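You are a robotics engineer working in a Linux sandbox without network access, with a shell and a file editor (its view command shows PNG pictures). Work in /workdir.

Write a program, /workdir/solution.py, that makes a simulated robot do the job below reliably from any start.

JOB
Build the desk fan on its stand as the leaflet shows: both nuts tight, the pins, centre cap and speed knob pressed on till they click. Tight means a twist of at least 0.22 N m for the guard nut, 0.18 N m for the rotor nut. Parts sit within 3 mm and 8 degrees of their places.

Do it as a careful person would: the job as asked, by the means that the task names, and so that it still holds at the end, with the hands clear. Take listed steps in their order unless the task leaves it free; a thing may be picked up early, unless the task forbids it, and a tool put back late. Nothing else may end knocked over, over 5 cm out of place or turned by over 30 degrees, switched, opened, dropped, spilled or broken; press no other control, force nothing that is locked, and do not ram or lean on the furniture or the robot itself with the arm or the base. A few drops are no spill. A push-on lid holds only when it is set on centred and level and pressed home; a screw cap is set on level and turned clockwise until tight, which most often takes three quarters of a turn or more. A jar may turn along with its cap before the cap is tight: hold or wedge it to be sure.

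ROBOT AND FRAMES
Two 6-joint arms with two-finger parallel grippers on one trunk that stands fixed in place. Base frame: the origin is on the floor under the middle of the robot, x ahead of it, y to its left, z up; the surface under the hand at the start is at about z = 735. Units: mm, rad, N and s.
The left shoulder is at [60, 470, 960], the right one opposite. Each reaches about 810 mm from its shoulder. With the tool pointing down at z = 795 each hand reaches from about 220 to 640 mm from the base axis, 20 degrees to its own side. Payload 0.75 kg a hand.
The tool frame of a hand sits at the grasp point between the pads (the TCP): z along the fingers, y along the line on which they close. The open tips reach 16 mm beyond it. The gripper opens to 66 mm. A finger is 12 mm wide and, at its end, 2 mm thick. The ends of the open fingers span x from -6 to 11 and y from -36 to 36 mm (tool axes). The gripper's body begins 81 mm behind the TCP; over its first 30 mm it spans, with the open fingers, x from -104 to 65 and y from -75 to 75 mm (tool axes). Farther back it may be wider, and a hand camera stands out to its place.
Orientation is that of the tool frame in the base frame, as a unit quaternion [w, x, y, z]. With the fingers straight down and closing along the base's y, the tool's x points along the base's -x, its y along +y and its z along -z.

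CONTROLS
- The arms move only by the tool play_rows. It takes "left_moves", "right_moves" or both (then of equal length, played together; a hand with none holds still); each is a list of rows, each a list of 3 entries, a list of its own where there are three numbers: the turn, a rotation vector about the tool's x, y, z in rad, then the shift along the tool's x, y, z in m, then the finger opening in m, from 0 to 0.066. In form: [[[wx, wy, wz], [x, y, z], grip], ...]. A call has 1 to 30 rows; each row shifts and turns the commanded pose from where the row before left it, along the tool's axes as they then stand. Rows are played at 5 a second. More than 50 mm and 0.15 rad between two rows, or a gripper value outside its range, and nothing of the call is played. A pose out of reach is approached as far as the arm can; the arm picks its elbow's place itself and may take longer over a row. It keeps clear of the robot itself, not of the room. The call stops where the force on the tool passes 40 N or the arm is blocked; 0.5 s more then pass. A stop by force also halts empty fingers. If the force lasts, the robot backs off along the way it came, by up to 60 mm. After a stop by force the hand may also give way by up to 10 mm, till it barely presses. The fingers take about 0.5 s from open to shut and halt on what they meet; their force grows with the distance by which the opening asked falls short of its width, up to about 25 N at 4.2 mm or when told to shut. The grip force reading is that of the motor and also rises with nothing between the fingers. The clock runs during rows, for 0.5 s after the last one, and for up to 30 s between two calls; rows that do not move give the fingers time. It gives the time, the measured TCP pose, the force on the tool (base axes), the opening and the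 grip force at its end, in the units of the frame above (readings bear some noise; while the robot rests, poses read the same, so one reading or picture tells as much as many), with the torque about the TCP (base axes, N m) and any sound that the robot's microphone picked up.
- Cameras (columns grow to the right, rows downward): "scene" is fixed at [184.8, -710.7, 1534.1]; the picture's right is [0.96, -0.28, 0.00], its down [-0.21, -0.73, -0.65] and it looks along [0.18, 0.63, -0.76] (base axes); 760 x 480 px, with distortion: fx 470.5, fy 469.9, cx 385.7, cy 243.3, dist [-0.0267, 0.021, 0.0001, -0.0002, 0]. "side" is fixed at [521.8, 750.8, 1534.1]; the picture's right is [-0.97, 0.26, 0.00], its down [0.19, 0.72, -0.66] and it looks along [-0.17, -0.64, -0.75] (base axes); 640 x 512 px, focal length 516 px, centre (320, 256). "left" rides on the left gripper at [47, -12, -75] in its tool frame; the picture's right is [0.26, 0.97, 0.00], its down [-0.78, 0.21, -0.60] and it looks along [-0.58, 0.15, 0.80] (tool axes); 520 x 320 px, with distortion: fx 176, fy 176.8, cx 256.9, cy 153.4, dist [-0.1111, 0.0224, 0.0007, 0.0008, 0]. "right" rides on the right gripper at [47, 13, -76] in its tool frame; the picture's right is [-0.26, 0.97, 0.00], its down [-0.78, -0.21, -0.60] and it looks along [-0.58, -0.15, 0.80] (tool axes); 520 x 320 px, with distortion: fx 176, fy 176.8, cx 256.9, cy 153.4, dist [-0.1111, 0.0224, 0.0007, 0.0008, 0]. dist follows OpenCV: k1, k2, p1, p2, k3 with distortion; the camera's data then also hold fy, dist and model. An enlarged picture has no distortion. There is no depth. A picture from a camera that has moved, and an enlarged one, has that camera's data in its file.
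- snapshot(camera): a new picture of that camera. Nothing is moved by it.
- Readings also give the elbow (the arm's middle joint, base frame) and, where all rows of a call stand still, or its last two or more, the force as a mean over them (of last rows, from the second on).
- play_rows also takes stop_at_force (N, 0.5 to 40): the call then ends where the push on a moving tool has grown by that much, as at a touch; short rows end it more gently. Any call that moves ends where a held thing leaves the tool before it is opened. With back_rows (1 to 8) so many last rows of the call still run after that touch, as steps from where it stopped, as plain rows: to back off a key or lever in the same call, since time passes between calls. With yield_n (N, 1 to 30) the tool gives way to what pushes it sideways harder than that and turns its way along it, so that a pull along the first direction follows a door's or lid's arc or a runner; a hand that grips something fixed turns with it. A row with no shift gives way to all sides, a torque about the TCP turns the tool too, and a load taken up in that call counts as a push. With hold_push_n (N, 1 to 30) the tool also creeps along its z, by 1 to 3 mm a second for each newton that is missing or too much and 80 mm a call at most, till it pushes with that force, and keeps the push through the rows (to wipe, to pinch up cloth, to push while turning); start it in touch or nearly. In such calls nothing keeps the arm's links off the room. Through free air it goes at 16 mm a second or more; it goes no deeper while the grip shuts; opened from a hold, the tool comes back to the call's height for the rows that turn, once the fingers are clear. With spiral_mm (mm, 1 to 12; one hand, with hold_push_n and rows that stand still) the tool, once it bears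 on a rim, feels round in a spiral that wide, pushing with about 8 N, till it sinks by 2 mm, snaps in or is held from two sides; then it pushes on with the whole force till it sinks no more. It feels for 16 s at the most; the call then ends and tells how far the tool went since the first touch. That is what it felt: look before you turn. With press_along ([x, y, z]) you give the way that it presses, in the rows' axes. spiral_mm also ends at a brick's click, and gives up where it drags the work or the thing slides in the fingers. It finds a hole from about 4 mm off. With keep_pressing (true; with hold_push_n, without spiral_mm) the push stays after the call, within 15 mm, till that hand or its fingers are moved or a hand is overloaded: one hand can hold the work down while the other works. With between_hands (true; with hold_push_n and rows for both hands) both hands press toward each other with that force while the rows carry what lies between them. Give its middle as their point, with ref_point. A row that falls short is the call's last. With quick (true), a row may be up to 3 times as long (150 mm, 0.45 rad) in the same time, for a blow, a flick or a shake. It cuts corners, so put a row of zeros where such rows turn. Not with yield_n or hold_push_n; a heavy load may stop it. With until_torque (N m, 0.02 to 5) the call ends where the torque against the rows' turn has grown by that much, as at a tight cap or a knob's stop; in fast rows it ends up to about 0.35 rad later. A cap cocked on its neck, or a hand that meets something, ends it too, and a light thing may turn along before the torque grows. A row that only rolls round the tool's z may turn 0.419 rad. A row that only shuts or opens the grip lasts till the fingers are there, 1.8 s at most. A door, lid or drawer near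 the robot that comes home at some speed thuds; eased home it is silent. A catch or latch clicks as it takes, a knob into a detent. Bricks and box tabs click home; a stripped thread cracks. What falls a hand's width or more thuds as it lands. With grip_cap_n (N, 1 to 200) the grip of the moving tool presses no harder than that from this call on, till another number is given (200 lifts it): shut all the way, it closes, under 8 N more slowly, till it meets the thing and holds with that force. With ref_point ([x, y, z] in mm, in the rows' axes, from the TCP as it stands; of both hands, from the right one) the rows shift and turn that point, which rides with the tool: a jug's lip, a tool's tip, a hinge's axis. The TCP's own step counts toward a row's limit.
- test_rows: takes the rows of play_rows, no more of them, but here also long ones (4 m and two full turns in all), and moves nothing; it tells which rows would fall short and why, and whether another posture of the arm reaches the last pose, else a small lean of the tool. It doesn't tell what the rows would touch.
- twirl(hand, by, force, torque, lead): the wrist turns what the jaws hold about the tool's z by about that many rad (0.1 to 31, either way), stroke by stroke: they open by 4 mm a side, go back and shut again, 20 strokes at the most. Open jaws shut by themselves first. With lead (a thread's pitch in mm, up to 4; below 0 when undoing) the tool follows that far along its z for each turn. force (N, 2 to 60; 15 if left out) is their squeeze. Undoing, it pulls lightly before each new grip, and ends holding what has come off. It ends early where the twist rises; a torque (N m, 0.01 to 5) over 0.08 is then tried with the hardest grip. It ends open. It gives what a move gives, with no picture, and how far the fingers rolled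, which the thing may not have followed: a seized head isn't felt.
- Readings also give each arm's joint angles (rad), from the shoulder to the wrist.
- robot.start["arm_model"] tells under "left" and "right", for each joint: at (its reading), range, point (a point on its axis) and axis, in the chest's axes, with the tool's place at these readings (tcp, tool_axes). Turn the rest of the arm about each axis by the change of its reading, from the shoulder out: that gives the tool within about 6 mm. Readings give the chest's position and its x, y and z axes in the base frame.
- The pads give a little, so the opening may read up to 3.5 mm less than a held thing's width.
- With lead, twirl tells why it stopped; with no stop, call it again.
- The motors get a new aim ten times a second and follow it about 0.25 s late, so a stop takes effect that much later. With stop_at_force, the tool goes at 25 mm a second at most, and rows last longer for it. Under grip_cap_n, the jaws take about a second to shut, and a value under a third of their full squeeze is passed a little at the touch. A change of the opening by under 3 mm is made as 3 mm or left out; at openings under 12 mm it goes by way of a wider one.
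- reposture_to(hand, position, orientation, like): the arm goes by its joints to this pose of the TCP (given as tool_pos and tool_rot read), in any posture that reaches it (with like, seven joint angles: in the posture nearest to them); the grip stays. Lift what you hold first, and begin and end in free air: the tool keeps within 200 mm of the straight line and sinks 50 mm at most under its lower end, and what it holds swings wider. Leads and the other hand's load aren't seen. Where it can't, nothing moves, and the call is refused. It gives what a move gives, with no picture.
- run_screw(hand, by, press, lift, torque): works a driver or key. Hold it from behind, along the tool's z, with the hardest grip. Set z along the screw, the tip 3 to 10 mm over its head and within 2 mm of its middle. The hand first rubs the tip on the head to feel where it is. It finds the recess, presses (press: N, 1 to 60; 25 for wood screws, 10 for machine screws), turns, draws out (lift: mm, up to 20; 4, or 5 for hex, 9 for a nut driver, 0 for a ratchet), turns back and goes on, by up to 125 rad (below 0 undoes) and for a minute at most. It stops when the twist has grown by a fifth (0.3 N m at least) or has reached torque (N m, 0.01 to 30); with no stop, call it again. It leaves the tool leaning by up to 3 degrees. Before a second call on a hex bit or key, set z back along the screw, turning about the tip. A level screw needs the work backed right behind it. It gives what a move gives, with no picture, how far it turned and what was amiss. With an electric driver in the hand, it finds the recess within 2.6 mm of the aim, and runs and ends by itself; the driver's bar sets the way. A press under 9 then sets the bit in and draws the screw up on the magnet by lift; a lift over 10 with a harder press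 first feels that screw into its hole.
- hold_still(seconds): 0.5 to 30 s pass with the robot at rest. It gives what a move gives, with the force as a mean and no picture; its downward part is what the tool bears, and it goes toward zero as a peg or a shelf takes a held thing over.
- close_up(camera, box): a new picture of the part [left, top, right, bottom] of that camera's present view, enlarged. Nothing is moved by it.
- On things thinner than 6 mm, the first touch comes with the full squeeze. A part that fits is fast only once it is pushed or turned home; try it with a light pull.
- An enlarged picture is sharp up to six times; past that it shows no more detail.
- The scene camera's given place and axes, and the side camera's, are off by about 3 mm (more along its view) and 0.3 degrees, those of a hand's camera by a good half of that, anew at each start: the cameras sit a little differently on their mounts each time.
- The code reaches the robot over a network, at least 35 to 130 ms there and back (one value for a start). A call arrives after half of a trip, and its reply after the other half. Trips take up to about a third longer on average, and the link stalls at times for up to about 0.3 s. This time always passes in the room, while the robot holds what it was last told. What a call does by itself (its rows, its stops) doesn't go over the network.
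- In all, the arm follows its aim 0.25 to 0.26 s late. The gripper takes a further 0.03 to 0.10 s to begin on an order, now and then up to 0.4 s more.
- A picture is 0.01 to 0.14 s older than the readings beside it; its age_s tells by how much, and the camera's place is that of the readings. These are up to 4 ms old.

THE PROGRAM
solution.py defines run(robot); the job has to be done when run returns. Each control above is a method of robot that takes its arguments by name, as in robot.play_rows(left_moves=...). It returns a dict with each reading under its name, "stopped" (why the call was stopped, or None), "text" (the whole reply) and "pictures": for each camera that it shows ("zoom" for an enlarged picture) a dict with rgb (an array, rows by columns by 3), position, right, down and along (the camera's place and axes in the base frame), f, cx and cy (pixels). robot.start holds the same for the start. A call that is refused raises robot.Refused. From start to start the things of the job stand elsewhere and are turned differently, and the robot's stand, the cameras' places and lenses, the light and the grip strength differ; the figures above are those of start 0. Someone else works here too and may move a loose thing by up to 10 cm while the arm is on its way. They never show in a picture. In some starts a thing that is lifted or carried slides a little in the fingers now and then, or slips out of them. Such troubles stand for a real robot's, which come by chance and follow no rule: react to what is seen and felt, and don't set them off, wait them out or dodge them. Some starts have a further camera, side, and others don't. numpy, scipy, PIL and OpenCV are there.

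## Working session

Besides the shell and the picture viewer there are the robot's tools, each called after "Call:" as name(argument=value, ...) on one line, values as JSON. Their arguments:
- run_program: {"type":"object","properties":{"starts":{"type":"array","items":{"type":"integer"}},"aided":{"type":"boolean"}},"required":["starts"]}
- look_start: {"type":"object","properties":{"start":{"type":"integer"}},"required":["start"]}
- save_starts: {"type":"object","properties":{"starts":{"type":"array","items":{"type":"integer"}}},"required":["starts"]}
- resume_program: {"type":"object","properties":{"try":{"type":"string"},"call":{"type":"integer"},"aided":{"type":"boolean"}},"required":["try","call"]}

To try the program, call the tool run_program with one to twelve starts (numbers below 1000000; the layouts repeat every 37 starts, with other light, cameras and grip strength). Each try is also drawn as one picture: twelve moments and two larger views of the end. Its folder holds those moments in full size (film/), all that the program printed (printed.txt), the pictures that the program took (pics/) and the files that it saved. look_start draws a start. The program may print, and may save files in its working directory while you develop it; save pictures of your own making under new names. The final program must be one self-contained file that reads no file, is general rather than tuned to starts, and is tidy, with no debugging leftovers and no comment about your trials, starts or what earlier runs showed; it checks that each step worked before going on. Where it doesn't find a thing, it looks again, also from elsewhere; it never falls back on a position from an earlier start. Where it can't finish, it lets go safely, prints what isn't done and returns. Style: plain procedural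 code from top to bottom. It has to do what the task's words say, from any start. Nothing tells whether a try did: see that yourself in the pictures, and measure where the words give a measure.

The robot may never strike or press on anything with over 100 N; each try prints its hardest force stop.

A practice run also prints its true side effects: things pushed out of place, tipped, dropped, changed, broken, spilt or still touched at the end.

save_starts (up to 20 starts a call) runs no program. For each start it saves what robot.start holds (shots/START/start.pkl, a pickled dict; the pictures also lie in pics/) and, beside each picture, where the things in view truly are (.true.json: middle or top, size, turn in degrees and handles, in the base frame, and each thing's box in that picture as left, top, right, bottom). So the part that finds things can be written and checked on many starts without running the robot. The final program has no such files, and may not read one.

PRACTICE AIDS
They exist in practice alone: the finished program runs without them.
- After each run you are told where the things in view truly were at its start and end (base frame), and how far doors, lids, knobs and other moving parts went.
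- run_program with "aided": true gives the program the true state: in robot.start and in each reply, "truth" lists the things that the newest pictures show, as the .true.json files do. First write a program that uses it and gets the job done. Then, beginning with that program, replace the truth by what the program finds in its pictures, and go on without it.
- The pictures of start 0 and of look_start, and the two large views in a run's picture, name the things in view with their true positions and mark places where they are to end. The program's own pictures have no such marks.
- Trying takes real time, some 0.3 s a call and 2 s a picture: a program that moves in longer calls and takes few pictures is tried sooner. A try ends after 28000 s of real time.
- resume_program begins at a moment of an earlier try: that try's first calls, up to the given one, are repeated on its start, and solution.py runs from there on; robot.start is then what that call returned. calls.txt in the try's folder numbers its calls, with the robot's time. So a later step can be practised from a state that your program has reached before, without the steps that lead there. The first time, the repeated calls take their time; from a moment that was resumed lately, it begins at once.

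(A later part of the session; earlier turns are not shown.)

View /workdir/view/a.png

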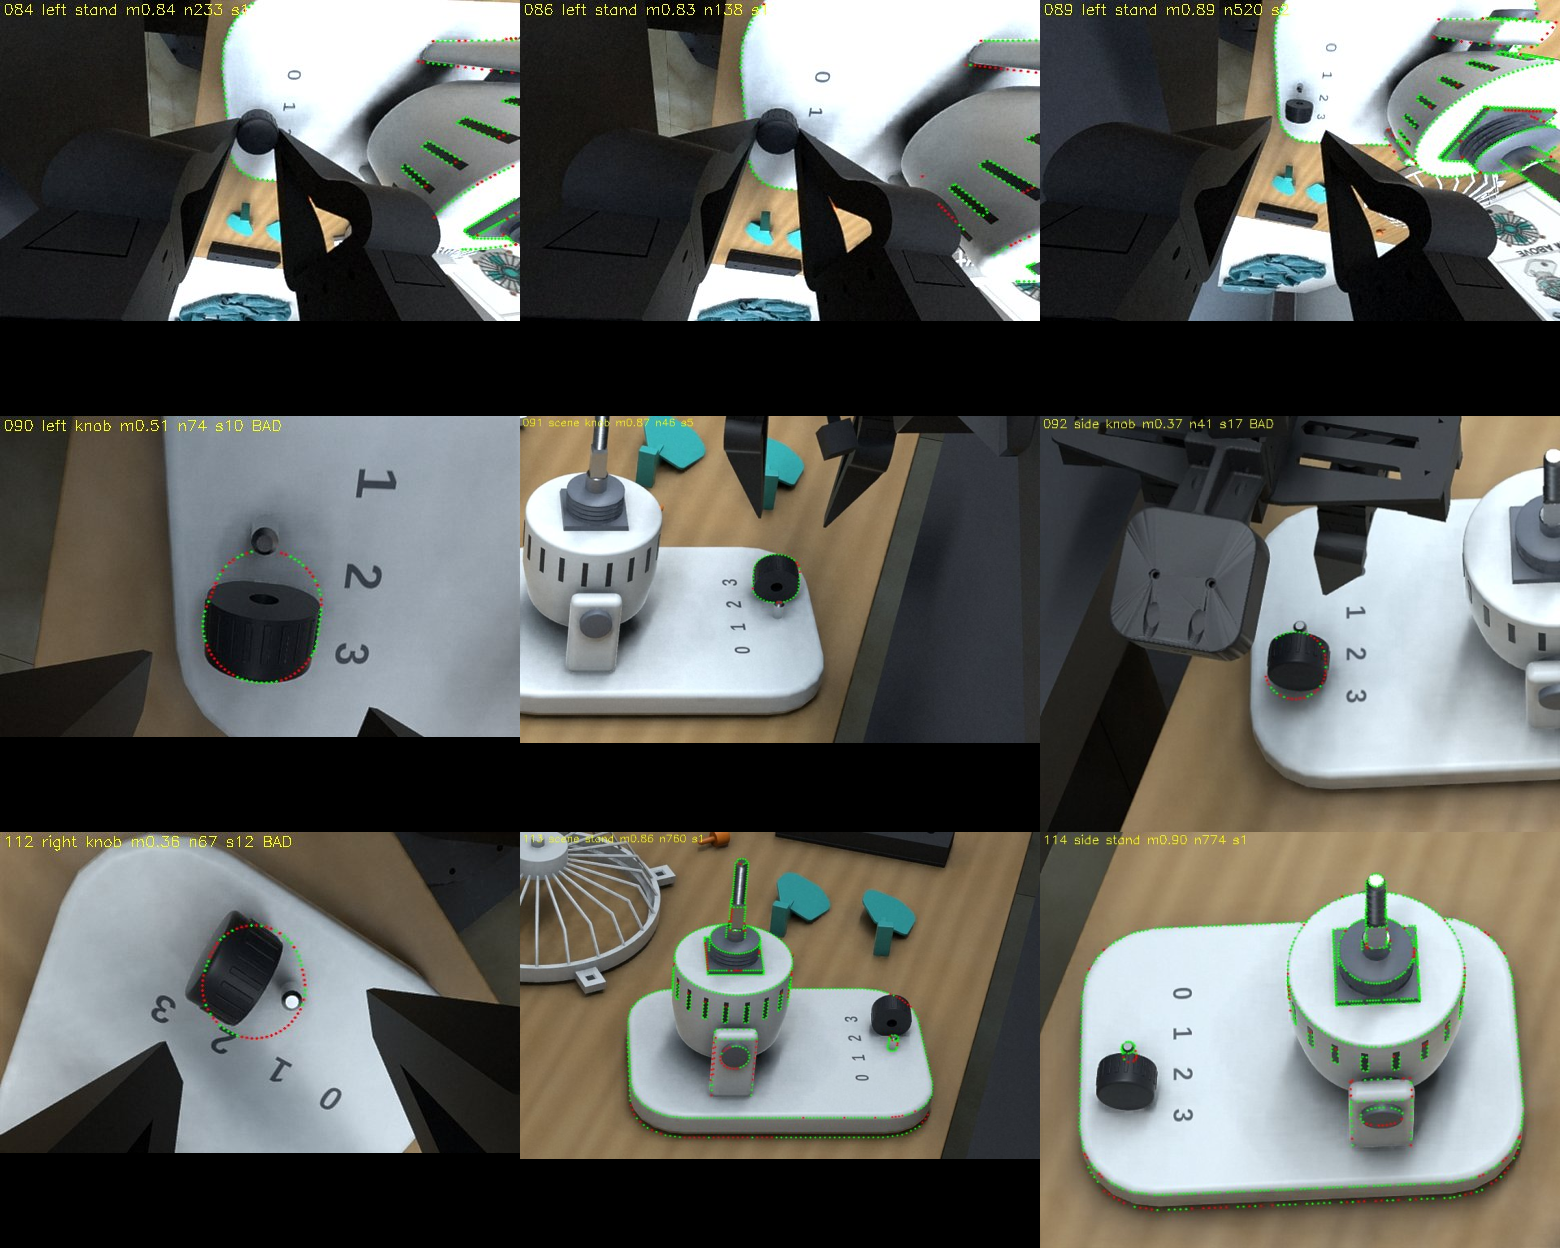

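```bash
cd /workdir && for f in runs/0{26,28,31,33,43,45}_start*/log.txt; do awk -v f=$f '/=====/{s=$4" "$5} /ASIDE|PLAN/{p=$0} /< .*held thing left/{print f, s, "|", substr($0,1,70), "|", substr(p,1,50)}' $f; done; ls -d runs/0{26,28,31,33,43,45}_start* | wc -l; grep -n "blade 2" runs/045_start13/log.txt | sed -n 1,75p | cut -c1-150
```

```text
runs/026_start1/log.txt stand  |  139.6 c132   < play_rows stopped in row 8 (left hand): the held thing |   86.5 c97 ASIDE blade 1 left cost 2.54 [621. 439.
runs/028_start41/log.txt pin 1 | 1031.1 c1262   < play_rows stopped in row 5 (right hand): the held thi |  983.2 c1212 PLAN pin 1 right cost 2.79 True [420.
runs/028_start43/log.txt pin 1 | 1085.6 c1351   < play_rows stopped in row 5 (right hand): the held thi | 1043.1 c1300 PLAN pin 1 right cost 2.83 True [392.
runs/033_start18/log.txt pin 4 | 1340.2 c1551   < play_rows stopped in row 30 (right hand): the held th | 1309.2 c1540 PLAN pin 4 right cost 6.46 False [ 40
runs/033_start7/log.txt front guard | 1209.2 c1359   < play_rows stopped in row 12 (right hand): the held th | 1190.7 c1350 PLAN front guard right cost 0.05 True
runs/045_start11/log.txt spacer  |  495.4 c475   < play_rows stopped in row 5 (left hand): the held thing |  474.6 c462 PLAN spacer left cost 0.25 True [321. 
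runs/045_start8/log.txt rear guard |  207.5 c183   < play_rows stopped in row 7 (left hand): the held thing |  187.4 c173 PLAN rear guard left cost 0.03 True [3
runs/045_start8/log.txt front guard | 1160.0 c1196   < play_rows stopped in row 5 (right hand): the held thi | 1141.6 c1187 PLAN front guard right cost 1.96 True
runs/045_start8/log.txt front guard | 1191.7 c1231   < play_rows stopped in row 5 (right hand): the held thi | 1170.4 c1221 PLAN front guard right cost 1.98 True
66
456: 552.5 c608 ===== blade 2
457: 552.5 c608 PLAN blade 2 left cost 1.21 True [320.  80. 860.] tilt [28. 28.]
458: 559.8 c610   see 332 left blade 2 m0.83 n219 s7  [1.3 0.8 2.7] [-0.2 -0.3  0.2]
459: 561.4 c612   see 333 left blade 2 m0.84 n204 s2  [-0.2  0.4  0.3] [-0.3 -0.4  0.2]
460: 567.8 c618 grip blade 2 10.2 [-0.31 -0.26 -0.12]
461: 569.4 c620   see 334 left blade 2 m0.91 n131 s2  [0.8 0.1 1.1] [-0.1 -1.3  2.7]
462: 572.8 c622   see 335 left blade 2 m0.86 n134 s2  [-0.1  0.5  0.5] [ 0.5  0.2 -0.8]
468: 572.8 c628   see 341 scene blade 2 m0.87 n163 s16  [-0.8  1.9  0.5] [ 0.4 -0.1 -2.4]
471: 572.8 c631   see 344 side blade 2 m0.88 n97 s2  [-0.3  0.4  0.2] [ 0.   0.  -0.4]
474: 572.8 c634   see 347 left blade 2 m0.88 n190 s3  [-0.1  0.1  0.1] [ 0.2  0.2 -0.7]
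475: 578.0 c636   see 348 left blade 2 m0.87 n137 s0  [ 0.  -0.1 -0. ] [-0.2  0.1 -0.2]
481: 578.0 c642   see 354 scene blade 2 m0.84 n136 s4  [ 0.1 -0.1 -0.7] [ 0.1 -0.2 -0.7]
484: 578.0 c645   see 357 side blade 2 m0.87 n88 s2  [ 0.1 -0.  -0.3] [ 0.1  0.2 -0.2]
487: 578.0 c648   see 360 left blade 2 m0.90 n190 s1  [-0.1  0.2  0.1] [ 0.1  0.2 -0.2]
488: 583.3 c650   see 361 left blade 2 m0.85 n104 s0  [-0.   0.1  0. ] [-0.1 -0.1 -0. ]
492: 589.2 c659 lined up True blade 2 rel [-17.02   0.3  139.87] [  0.4  -0.  179.9]
493: 590.9 c660 pushed blade 2 rel [-17.97  -1.34 136.21] [  -0.8   -0.5 -179.9]
494: 590.9 c661   see 365 left blade 2 m0.83 n81 s0  [0.1 0.2 0.1] [-0.  -0.1 -0.1]
498: 590.9 c664 load blade 2 rel [-18.07  -0.95 136.67] [  0.9   0.6 179.9] [ 1.15 11.87  0.72]
499: 593.7 c665 down blade 2 rel [-20.67  -2.31 135.64] [  -2.3   -1.  -179.7]
511: 600.1 c680   see 378 left blade 2 m0.86 n192 s3  [-0.4  2.3  0.5] [3.6 0.1 0.4]
512: 600.1 c681   see 379 scene blade 2 m0.89 n160 s1  [-0.8  2.1  1.4] [-0.1 -0.1 -0.3]
513: 600.1 c682   see 380 side blade 2 m0.86 n144 s1  [0.5 0.6 0.4] [-0.1  0.1 -0.1]
514: 600.1 c682 DONE blade 2 rel [-16.38   0.42 129.91] [ -5.4   0.5 179.4] [0.97 5.11 3.47] [True, True, True]
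515: 600.1 c682 TROUBLE the blade 2 does not sit right
537: 613.0 c716 PLAN blade 2 left cost 0.16 True [320.  79. 860.] tilt [3. 0.]
538: 623.6 c718   see 399 left blade 2 m0.87 n150 s1  [-0.2 -0.4 -0.5] [ 0.3 -0.1 -0. ]
539: 625.3 c720   see 400 left blade 2 m0.84 n150 s0  [ 0.   0.1 -0.2] [ 0.2 -0.1  0. ]
540: 628.4 c722 grip blade 2 10.2 [-0.    0.85  2.83]
541: 630.0 c724   see 401 left blade 2 m0.66 n99 s18  [  0.5  -7.4 -12.4] [-4.2  2.1  0.7]
542: 631.9 c726   see 402 left blade 2 m0.69 n106 s0  [ 0.1 -0.3 -0.6] [-0.3 -0.7  0. ]
548: 631.9 c732   see 408 scene blade 2 m0.46 n161 s17 BAD [0.6 1.3 3.7] [ 0.3  0.9 -0.2]
551: 631.9 c735   see 411 side blade 2 m0.24 n212 s1 BAD [ 0.3 -0.  -0.2] [-0.2 -0.7 -0. ]
554: 631.9 c738   see 414 left blade 2 m0.76 n144 s1  [ 0.1 -0.1 -0.2] [-0.3 -1.   0. ]
555: 637.1 c740   see 415 left blade 2 m0.56 n111 s0  [-0.1 -0.2 -0.3] [-0.   0.1  0. ]
561: 637.1 c746   see 421 scene blade 2 m0.50 n170 s10 BAD [0.2 0.9 2.6] [ 0.4 -0.1  0. ]
564: 637.1 c749   see 424 side blade 2 m0.26 n192 s24 BAD [-0.   3.3  4.4] [-0.6  0.9 -0.6]
567: 637.1 c752   see 427 left blade 2 m0.62 n147 s0  [ 0.  -0.1 -0.3] [-0.2 -0.2 -0. ]
568: 642.9 c754   see 428 left blade 2 m0.63 n138 s7  [ 1.  12.6 12.8] [19.2 -2.3 -1.3]
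574: 650.2 c761   see 432 left blade 2 m0.53 n137 s1 BAD [-0.1 -0.2 -0.3] [0.1 0.1 0.3]
576: 660.0 c769   see 433 left blade 2 m0.59 n185 s5 BAD [-0.7 -1.  -1.9] [ 0.4 -0.  -2. ]
583: 669.5 c781   see 440 scene blade 2 m0.55 n182 s15 BAD [-2.2 -6.4 -1.4] [ 0.6  0.4 -0.6]
584: 669.5 c782   see 441 side blade 2 m0.35 n260 s2 BAD [ 0.   1.8 -0.6] [-0.1 -0.1  1.1]
595: 669.5 c792 GONE ['blade 2']
600: 669.5 c802 PLAN blade 2 left cost 0.86 True [319.  80. 860.] tilt [0. 0.]
601: 682.6 c804   see 452 left blade 2 m0.57 n250 s7 BAD [-3.1  6.6  2.1] [ 0.1  0.2 -1. ]
602: 682.6 c805 SEARCH blade 2 left 0.7378904627120517 253.31727983645297 [-2.73  5.89  5.32 -0.01  0.01 -0.02]
603: 682.6 c805 TROUBLE the blade 2 is not where it was
610: 694.4 c818   see 459 scene blade 2 m0.67 n202 s7  [ 1.8 -6.7 -1.1] [-0.1  0.3  0.8]
624: 694.4 c848 PLAN blade 2 left cost 2.34 True [319.  80. 860.] tilt [0. 0.]
625: 708.7 c850   see 470 left blade 2 m0.54 n252 s10 BAD [-1.5  5.7  1.9] [ 0.1  0.4 -0.8]
626: 708.7 c851 SEARCH blade 2 left 0.7183880844075152 250.31727983645297 [-2.55  5.67  5.75 -0.01  0.01 -0.02]
627: 708.7 c851 TROUBLE the blade 2 is not where it was
644: 720.0 c873 GONE ['pin 3', 'blade 2']
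651: 720.0 c893 PLAN blade 2 left cost 2.75 False [517. 157. 735.] tilt [0. 0.]
652: 735.4 c895   see 487 left blade 2 m0.54 n222 s10 BAD [-1.8  7.3  2.3] [-0.1  0.5 -0.6]
653: 735.4 c896 SEARCH blade 2 left 0.6154155974186322 209.79393923934003 [-2.11  6.17  5.61  0.01  0.02 -0.02]
654: 735.4 c896 TROUBLE the blade 2 is not where it was
671: 747.5 c918 GONE ['pin 3', 'blade 2']
677: 765.7 c951 PLAN blade 2 left cost 2.61 False [545. 206. 735.] tilt [0. 0.]
678: 774.1 c954   see 504 left blade 2 m0.84 n269 s28  [-2.9  5.2  5.1] [ 0.4  1.  -1.3]
679: 775.6 c956   see 505 left blade 2 m0.74 n231 s8  [-0.1  0.3  2.1] [ 0.2  0.5 -0. ]
680: 778.8 c958 grip blade 2 5.7 [-0.83  0.75  0.91]
681: 780.4 c960   see 506 left blade 2 m0.92 n182 s3  [ 0.4 -1.   0.9] [-1.2  2.6 -0.9]
682: 783.9 c962   see 507 left blade 2 m0.95 n192 s1  [0.1 0.1 0.3] [-0.5 -1.2  0.1]
683: 788.5 c966   see 508 left blade 2 m0.93 n253 s1  [-0.4  0.1  1. ] [ 0.  -0.2  0.5]
684: 788.5 c966 PLAN blade 2 left cost 0.37 True [319.  80. 860.] tilt [0. 0.]
685: 792.0 c968   see 509 left blade 2 m0.92 n248 s1  [-0.4 -0.5  1.2] [-0.2 -0.  -0.1]
686: 793.7 c970   see 510 left blade 2 m0.90 n258 s4  [0.2 0.6 0.5] [-0.2 -0.  -0.2]
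687: 796.7 c972 grip blade 2 10.2 [-1.13 -0.25 -0.38]
688: 798.3 c974   see 511 left blade 2 m0.85 n235 s0  [ 0.4 -0.3  0.5] [ 0.2  0.1 -0.6]
689: 801.7 c976   see 512 left blade 2 m0.85 n234 s0  [ 0.  -0.1 -0.1] [-0.1  0.4  0. ]
695: 801.7 c982   see 518 scene blade 2 m0.90 n150 s3  [0.4 0.2 0.8] [ 0.1 -0.5 -0.2]
698: 801.7 c985   see 521 side blade 2 m0.90 n160 s1  [1.2 2.5 1.7] [-0.   0.1  0. ]
701: 801.7 c988   see 524 left blade 2 m0.82 n267 s0  [-0.   0.1 -0.1] [-0.1  0.2  0.1]
```

```bash
cd /workdir; wc dev/src/*.py
```

```text
    24    106    732 dev/src/00_head.py
    91    299   2136 dev/src/10_geometry.py
   113    750   5202 dev/src/20_shapes.py
   130    784   6111 dev/src/25_parts.py
   176   1233   9100 dev/src/30_fitting.py
    96    678   4543 dev/src/40_kinematics.py
   114    622   4758 dev/src/45_belief.py
   144    915   6730 dev/src/50_motion.py
   122    706   5383 dev/src/55_looking.py
   129   1029   7171 dev/src/57_survey.py
   311   2279  15952 dev/src/60_planning.py
   138    761   6143 dev/src/65_finding.py
   130    752   5846 dev/src/70_handling.py
   170   1144   8966 dev/src/75_site.py
   218   1188   9588 dev/src/80_mounting.py
   102    523   4296 dev/src/85_nuts.py
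   113    476   4078 dev/src/90_job.py
  2321  14245 106735 total
```

```bash
cd /workdir; cat dev/src/00_head.py dev/src/10_geometry.py dev/src/25_parts.py
```

```text
"""Builds the desk fan as its leaflet shows."""
import itertools
from types import SimpleNamespace

import cv2
import numpy as np
from numpy.linalg import norm
from scipy.linalg import block_diag
from scipy.spatial import ConvexHull
from scipy.spatial.transform import Rotation

PI, DEG = np.pi, np.pi / 180
EDGE_NOISE = 1.0  # px
JOB = SimpleNamespace(robot=None, cov=np.zeros((0, 0)), table=735.0, edge=150.0, ground=None, walls=[], planned=[],
                      clicks=0, tried=[])
ARMS = {}  # each hand's readings and what it was last told
CAMERAS = {}  # each camera's whole view
NODES = {}  # all that has a pose: the hands, the cameras and the parts


class Trouble(Exception):
    """A step did not go as planned."""


# ---------------------------------------------------------------- poses (4 x 4, mm)

def rot(vector):
    return cv2.Rodrigues(np.array(vector, float))[0]


def rotvec(R):
    return Rotation.from_matrix(R[:3, :3]).as_rotvec()


def frame(p=(0, 0, 0), R=np.eye(3)):
    T = np.zeros((*np.shape(p)[:-1], 4, 4))
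    T[..., :3, :3], T[..., :3, 3], T[..., 3, 3] = R, p, 1
    return T


def about_z(a):
    c, s, o = np.cos(a), np.sin(a), np.zeros_like(a)
    return np.array([[c, s, o], [-s, c, o], [o, o, o + 1]]).T


def about_y(a):
    return np.array([[np.cos(a), 0, np.sin(a)], [0, 1, 0], [-np.sin(a), 0, np.cos(a)]])


def upright(x=0.0, y=0.0, z=0.0, yaw=0.0):
    return frame((x, y, z), about_z(yaw))


def inv(T):
    return frame(-T[:3, :3].T @ T[:3, 3], T[:3, :3].T)


def apply(T, points):
    return np.asarray(points, float) @ T[:3, :3].T + T[:3, 3]


def moved(T, shift):
    return frame(T[:3, 3] + shift, T[:3, :3])


def nudged(T, step):
    """T shifted by step[:3] and turned about its own origin by step[3:], both in the outer axes."""
    return frame(T[:3, 3] + step[:3], rot(step[3:]) @ T[:3, :3])


def gap(A, B):
    """The step that nudges A to B."""
    return np.r_[B[:3, 3] - A[:3, 3], rotvec(B[:3, :3] @ A[:3, :3].T)]


def unit(v):
    return v / np.maximum(norm(v, axis=-1, keepdims=True), 1e-9)


def wrap(angle, period=2 * PI):
    return (angle + period / 2) % period - period / 2


def yaw_of(T):
    return np.arctan2(T[1, 0] - T[0, 1], T[0, 0] + T[1, 1])


def lean_of(T):
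    return np.arccos(np.clip(T[2, 2], -1, 1))


def is_upside_down(T):
    return lean_of(T) > 135 * DEG


def spread(mm, deg):
    """The covariance of a pose from its standard deviations along and about the outer axes."""
    return np.diag(np.r_[np.ones(3) * mm, np.ones(3) * deg * DEG] ** 2)


def lever(arm):
    """How a nudge of one pose nudges another that rides at the end of the vector arm."""
    A = np.eye(6)
    A[:3, 3:] = np.cross(np.eye(3), arm).T
    return A


def carried(cov, arm):
    return lever(arm) @ cov @ lever(arm).T


def turned(cov, R):
    return block_diag(R, R) @ cov @ block_diag(R, R).T


# ---------------------------------------------------------------- the parts (mm; z is the fan's axis, 0 at the foot)

def stand_shape():
    stand, vent, post = new_shape(), new_shape(), new_shape()
    arc = circle(34.1, 0, 16)
    corners = ((33.6, 30.6), (-33.6, 30.6), (-33.6, -100.6), (33.6, -100.6))
    foot = np.array([arc[(4 * k + i) % 16] + (x, y, 0) for k, (x, y) in enumerate(corners) for i in range(5)])
    add_block(stand, foot, (0, 0, 17.2), (0.5, 0, 1))
    add_disc(stand, 60, 93.7, 37.85, rims=(0, 1))
    add_block(stand, rectangle(-17.7, 17.7, -17.7, 17.7, 94.4), (0, 0, 3.3), (2, 2, 2))
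    add_disc(stand, 97.7, 109.5, 16, rims=(0, 1), weight=2)
    add_disc(stand, 109.5, 118.7, 5.95, rims=(0, 0), weight=2)
    add_block(stand, rectangle(-4.2, 4.2, -4.2, 4.2, 118.7), (0, 0, 17.7), (1, 2, 1))
    add_disc(stand, 136.4, 166, 3.95, rims=(0, 0), weight=2)
    add_loop(stand, circle(3, 167, 24), 2)
    add_disc(stand, 19.2, 28.2, 2.95, y=-112.1, weight=3)
    add_loop(vent, rectangle(-1.55, 1.55, 71.5, 84.5, 38.2)[:, [2, 0, 1]])
    add_block(post, rectangle(40.7, 50.8, -13, 13, 19.2), (0, 0, 49.6), (0, 0.4, 0.4))
    add_loop(post, circle(9.3, 51.6, 24)[:, [2, 0, 1]] + (0, 0, 54.5))
    return joined((stand, np.eye(4)), (repeated(vent, 18, 10 * DEG), np.eye(4)), (repeated(post, 2), np.eye(4)))


def guard_shape(centre, wire, lug_foot, lug_top):
    """The centre piece with 24 wires, each bent once, and four lugs."""
    spoke, lug = new_shape(), new_shape()
    for a, b in zip(wire, wire[1:]):
        add_tube(spoke, (a[0], 0, a[1]), (b[0], 0, b[1]), 1.06, weight=0.3)
    add_block(lug, rectangle(91, 109.55, -8.1, 8.1, lug_foot), (0, 0, lug_top - lug_foot - 1), (0, 0, 0))
    foot, top = (rectangle(91, 109.55, -8.1, 8.1, z) for z in (lug_foot, lug_top))
    add_edges(lug, np.r_[foot[:3], top[:3], foot[1:3]], np.r_[foot[1:], top[1:], top[1:3]], 3)
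    for half, z in ((3.8, lug_top), (2.82, lug_top - 1)):
        add_loop(lug, rectangle(100 - half, 100 + half, -half, half, z), 2)
    return joined((centre, np.eye(4)), (repeated(spoke, 24, 7.5 * DEG), np.eye(4)),
                  (repeated(lug, 4, PI / 4), np.eye(4)))


def rear_guard_shape():
    shape = new_shape()
    add_disc(shape, 30.5, 44.5, 91.05, 86.9)
    add_tube(shape, (0, 0, 0), (0, 0, 3.5), 36.05, bore=23)
    add_loop(shape, circle(36.05, 3.5))
    add_loop(shape, rectangle(-18.5, 18.5, -18.5, 18.5, 3.5), 3)
    return guard_shape(shape, ((36, 2.55), (77.8, 9.55), (88.4, 30.5)), 36.5, 44.5)


def front_guard_shape():
    shape = new_shape()
    add_disc(shape, 5, 17, 91.05, 86.9)
    add_disc(shape, 0.2, 5, 86, 83.4, rims=(0.5, 0), weight=0.5)
    add_loop(shape, circle(83.4, 5, 96), 0.5)
    add_disc(shape, 44.7, 60.5, 21.9, rims=(0.5, 1), weight=2)
    add_disc(shape, 60.5, 66.7, 4.85, weight=2)
    return guard_shape(shape, ((21.9, 47.9), (75.6, 38.2), (88.4, 17)), 5, 11)


def round_shape(r, height, bore=0.0, shoulder=1.0):
    shape = new_shape()
    add_disc(shape, 0, height, r, bore, rims=(1, shoulder))
    return shape


def turned_shape(*profile):
    """A convex body of revolution from rings (radius, height, weight); a ring of weight 0 shows only in the outline."""
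    shape = new_shape()
    shape["body"] = np.concatenate([circle(r, z) for r, z, _ in profile])
    for r, z, weight in profile:
        add_loop(shape, circle(r, z), weight)
    for (r0, z0, _), (r1, z1, _) in zip(profile, profile[1:]):
        add_tube(shape, (0, 0, z0), (0, 0, z1), r0, r1, weight=0)
    return shape


def cover_shape():
    shape = round_shape(26.05, 15)
    add_loop(shape, circle(4.4, 15, 24), 2)
    return shape


def hub_shape():
    shape, slot = round_shape(26.05, 18, shoulder=0), new_shape()
    add_loop(shape, rectangle(-4.35, 4.35, -4.35, 4.35, 18), 2)
    half = np.array([[13.5, 6, 18], [20.5, 6, 18], [20.5, 2.4, 18], [25.95, 2.4, 18], [25.95, 2.4, 3.9]])
    line = np.r_[half[::-1] * (1, -1, 1), half]
    add_loop(slot, line, 1.5)
    rim = circle(26.05, 18, 68)[1:17]
    add_edges(slot, rim[:-1], rim[1:], 1.5)
    return joined((shape, np.eye(4)), (repeated(slot, 4), np.eye(4)))


def blade_shape():
    """The root stands at the origin and the paddle points along x."""
    shape, paddle = new_shape(), new_shape()
    add_block(shape, rectangle(-3.2, 3.2, -5.55, 5.55, 0), (0, 0, 25.9), (2, 2, 2))
    add_block(shape, rectangle(3.2, 27.7, -1.77, 1.77, 0), (0, 0, 12.8), (0.5, 0.5, 1))
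    outline = [(19.1, -17.5), (20.9, -19.9), (43.6, -27.4), (50.8, -25.8), (56.5, -19.7), (60.9, -12.4), (59.6, 6.8),
               (57.2, 11.9), (52.1, 15.5), (39.1, 17.4), (20.5, 7.3), (19.1, 5.2)]
    add_block(paddle, np.c_[outline, np.full(12, -0.56)], (0, 0, 1.12), (1, 0, 1))
    return joined((shape, np.eye(4)), (paddle, frame((0, 0, 11.1), rot((21.4 * DEG, 0, 0)))))


def pin_shape():
    """The origin is under the head and the shank points down."""
    shape = round_shape(6.45, 11.6)
    add_disc(shape, -11, 0, 2.15, rims=(0, 0))
    add_tube(shape, (0, 0, -13.5), (0, 0, -11), 0.95, 2.15)
    add_loop(shape, circle(0.95, -13.5, 12))
    return shape


def rack_shape():
    shape = new_shape()
    add_block(shape, rectangle(-68, 68, -17.9, 17.9, 0), (0, 0, 18.5), (1e-3, 0, 0.5))
    shape["body"] = shape["edges"][:, :3]
    for x in (-51, -17, 17, 51):
        add_loop(shape, circle(2.8, 18.5, 16, x), 3)
    return shape


SHAPES = {
    "stand": stand_shape(), "knob": turned_shape((13.1, 0, 0), (13.1, 13, 0), (12.6, 14.4, 0), (11.2, 15, 0)),
    "rear guard": rear_guard_shape(), "guard nut": round_shape(25.05, 12, 16.45), "spacer": round_shape(10, 10, 6.45),
    "hub": hub_shape(), "blade": blade_shape(), "cover": cover_shape(),
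    "rotor nut": turned_shape((14.05, 0, 0), (14.05, 15.5, 0.3), (8, 19.7, 0), (2, 21, 0)),
    "front guard": front_guard_shape(), "pin": pin_shape(), "rack": rack_shape(),
    "cap": turned_shape((19, 0, 0), (19, 7.5, 0), (17.5, 10.3, 0.5))}
ROUND = ("knob", "guard nut", "spacer", "cover", "rotor nut", "pin", "cap")
CLICKING = ("knob", "pin", "cap")
TIGHT = {"guard nut": 0.22, "rotor nut": 0.18}  # N m
```

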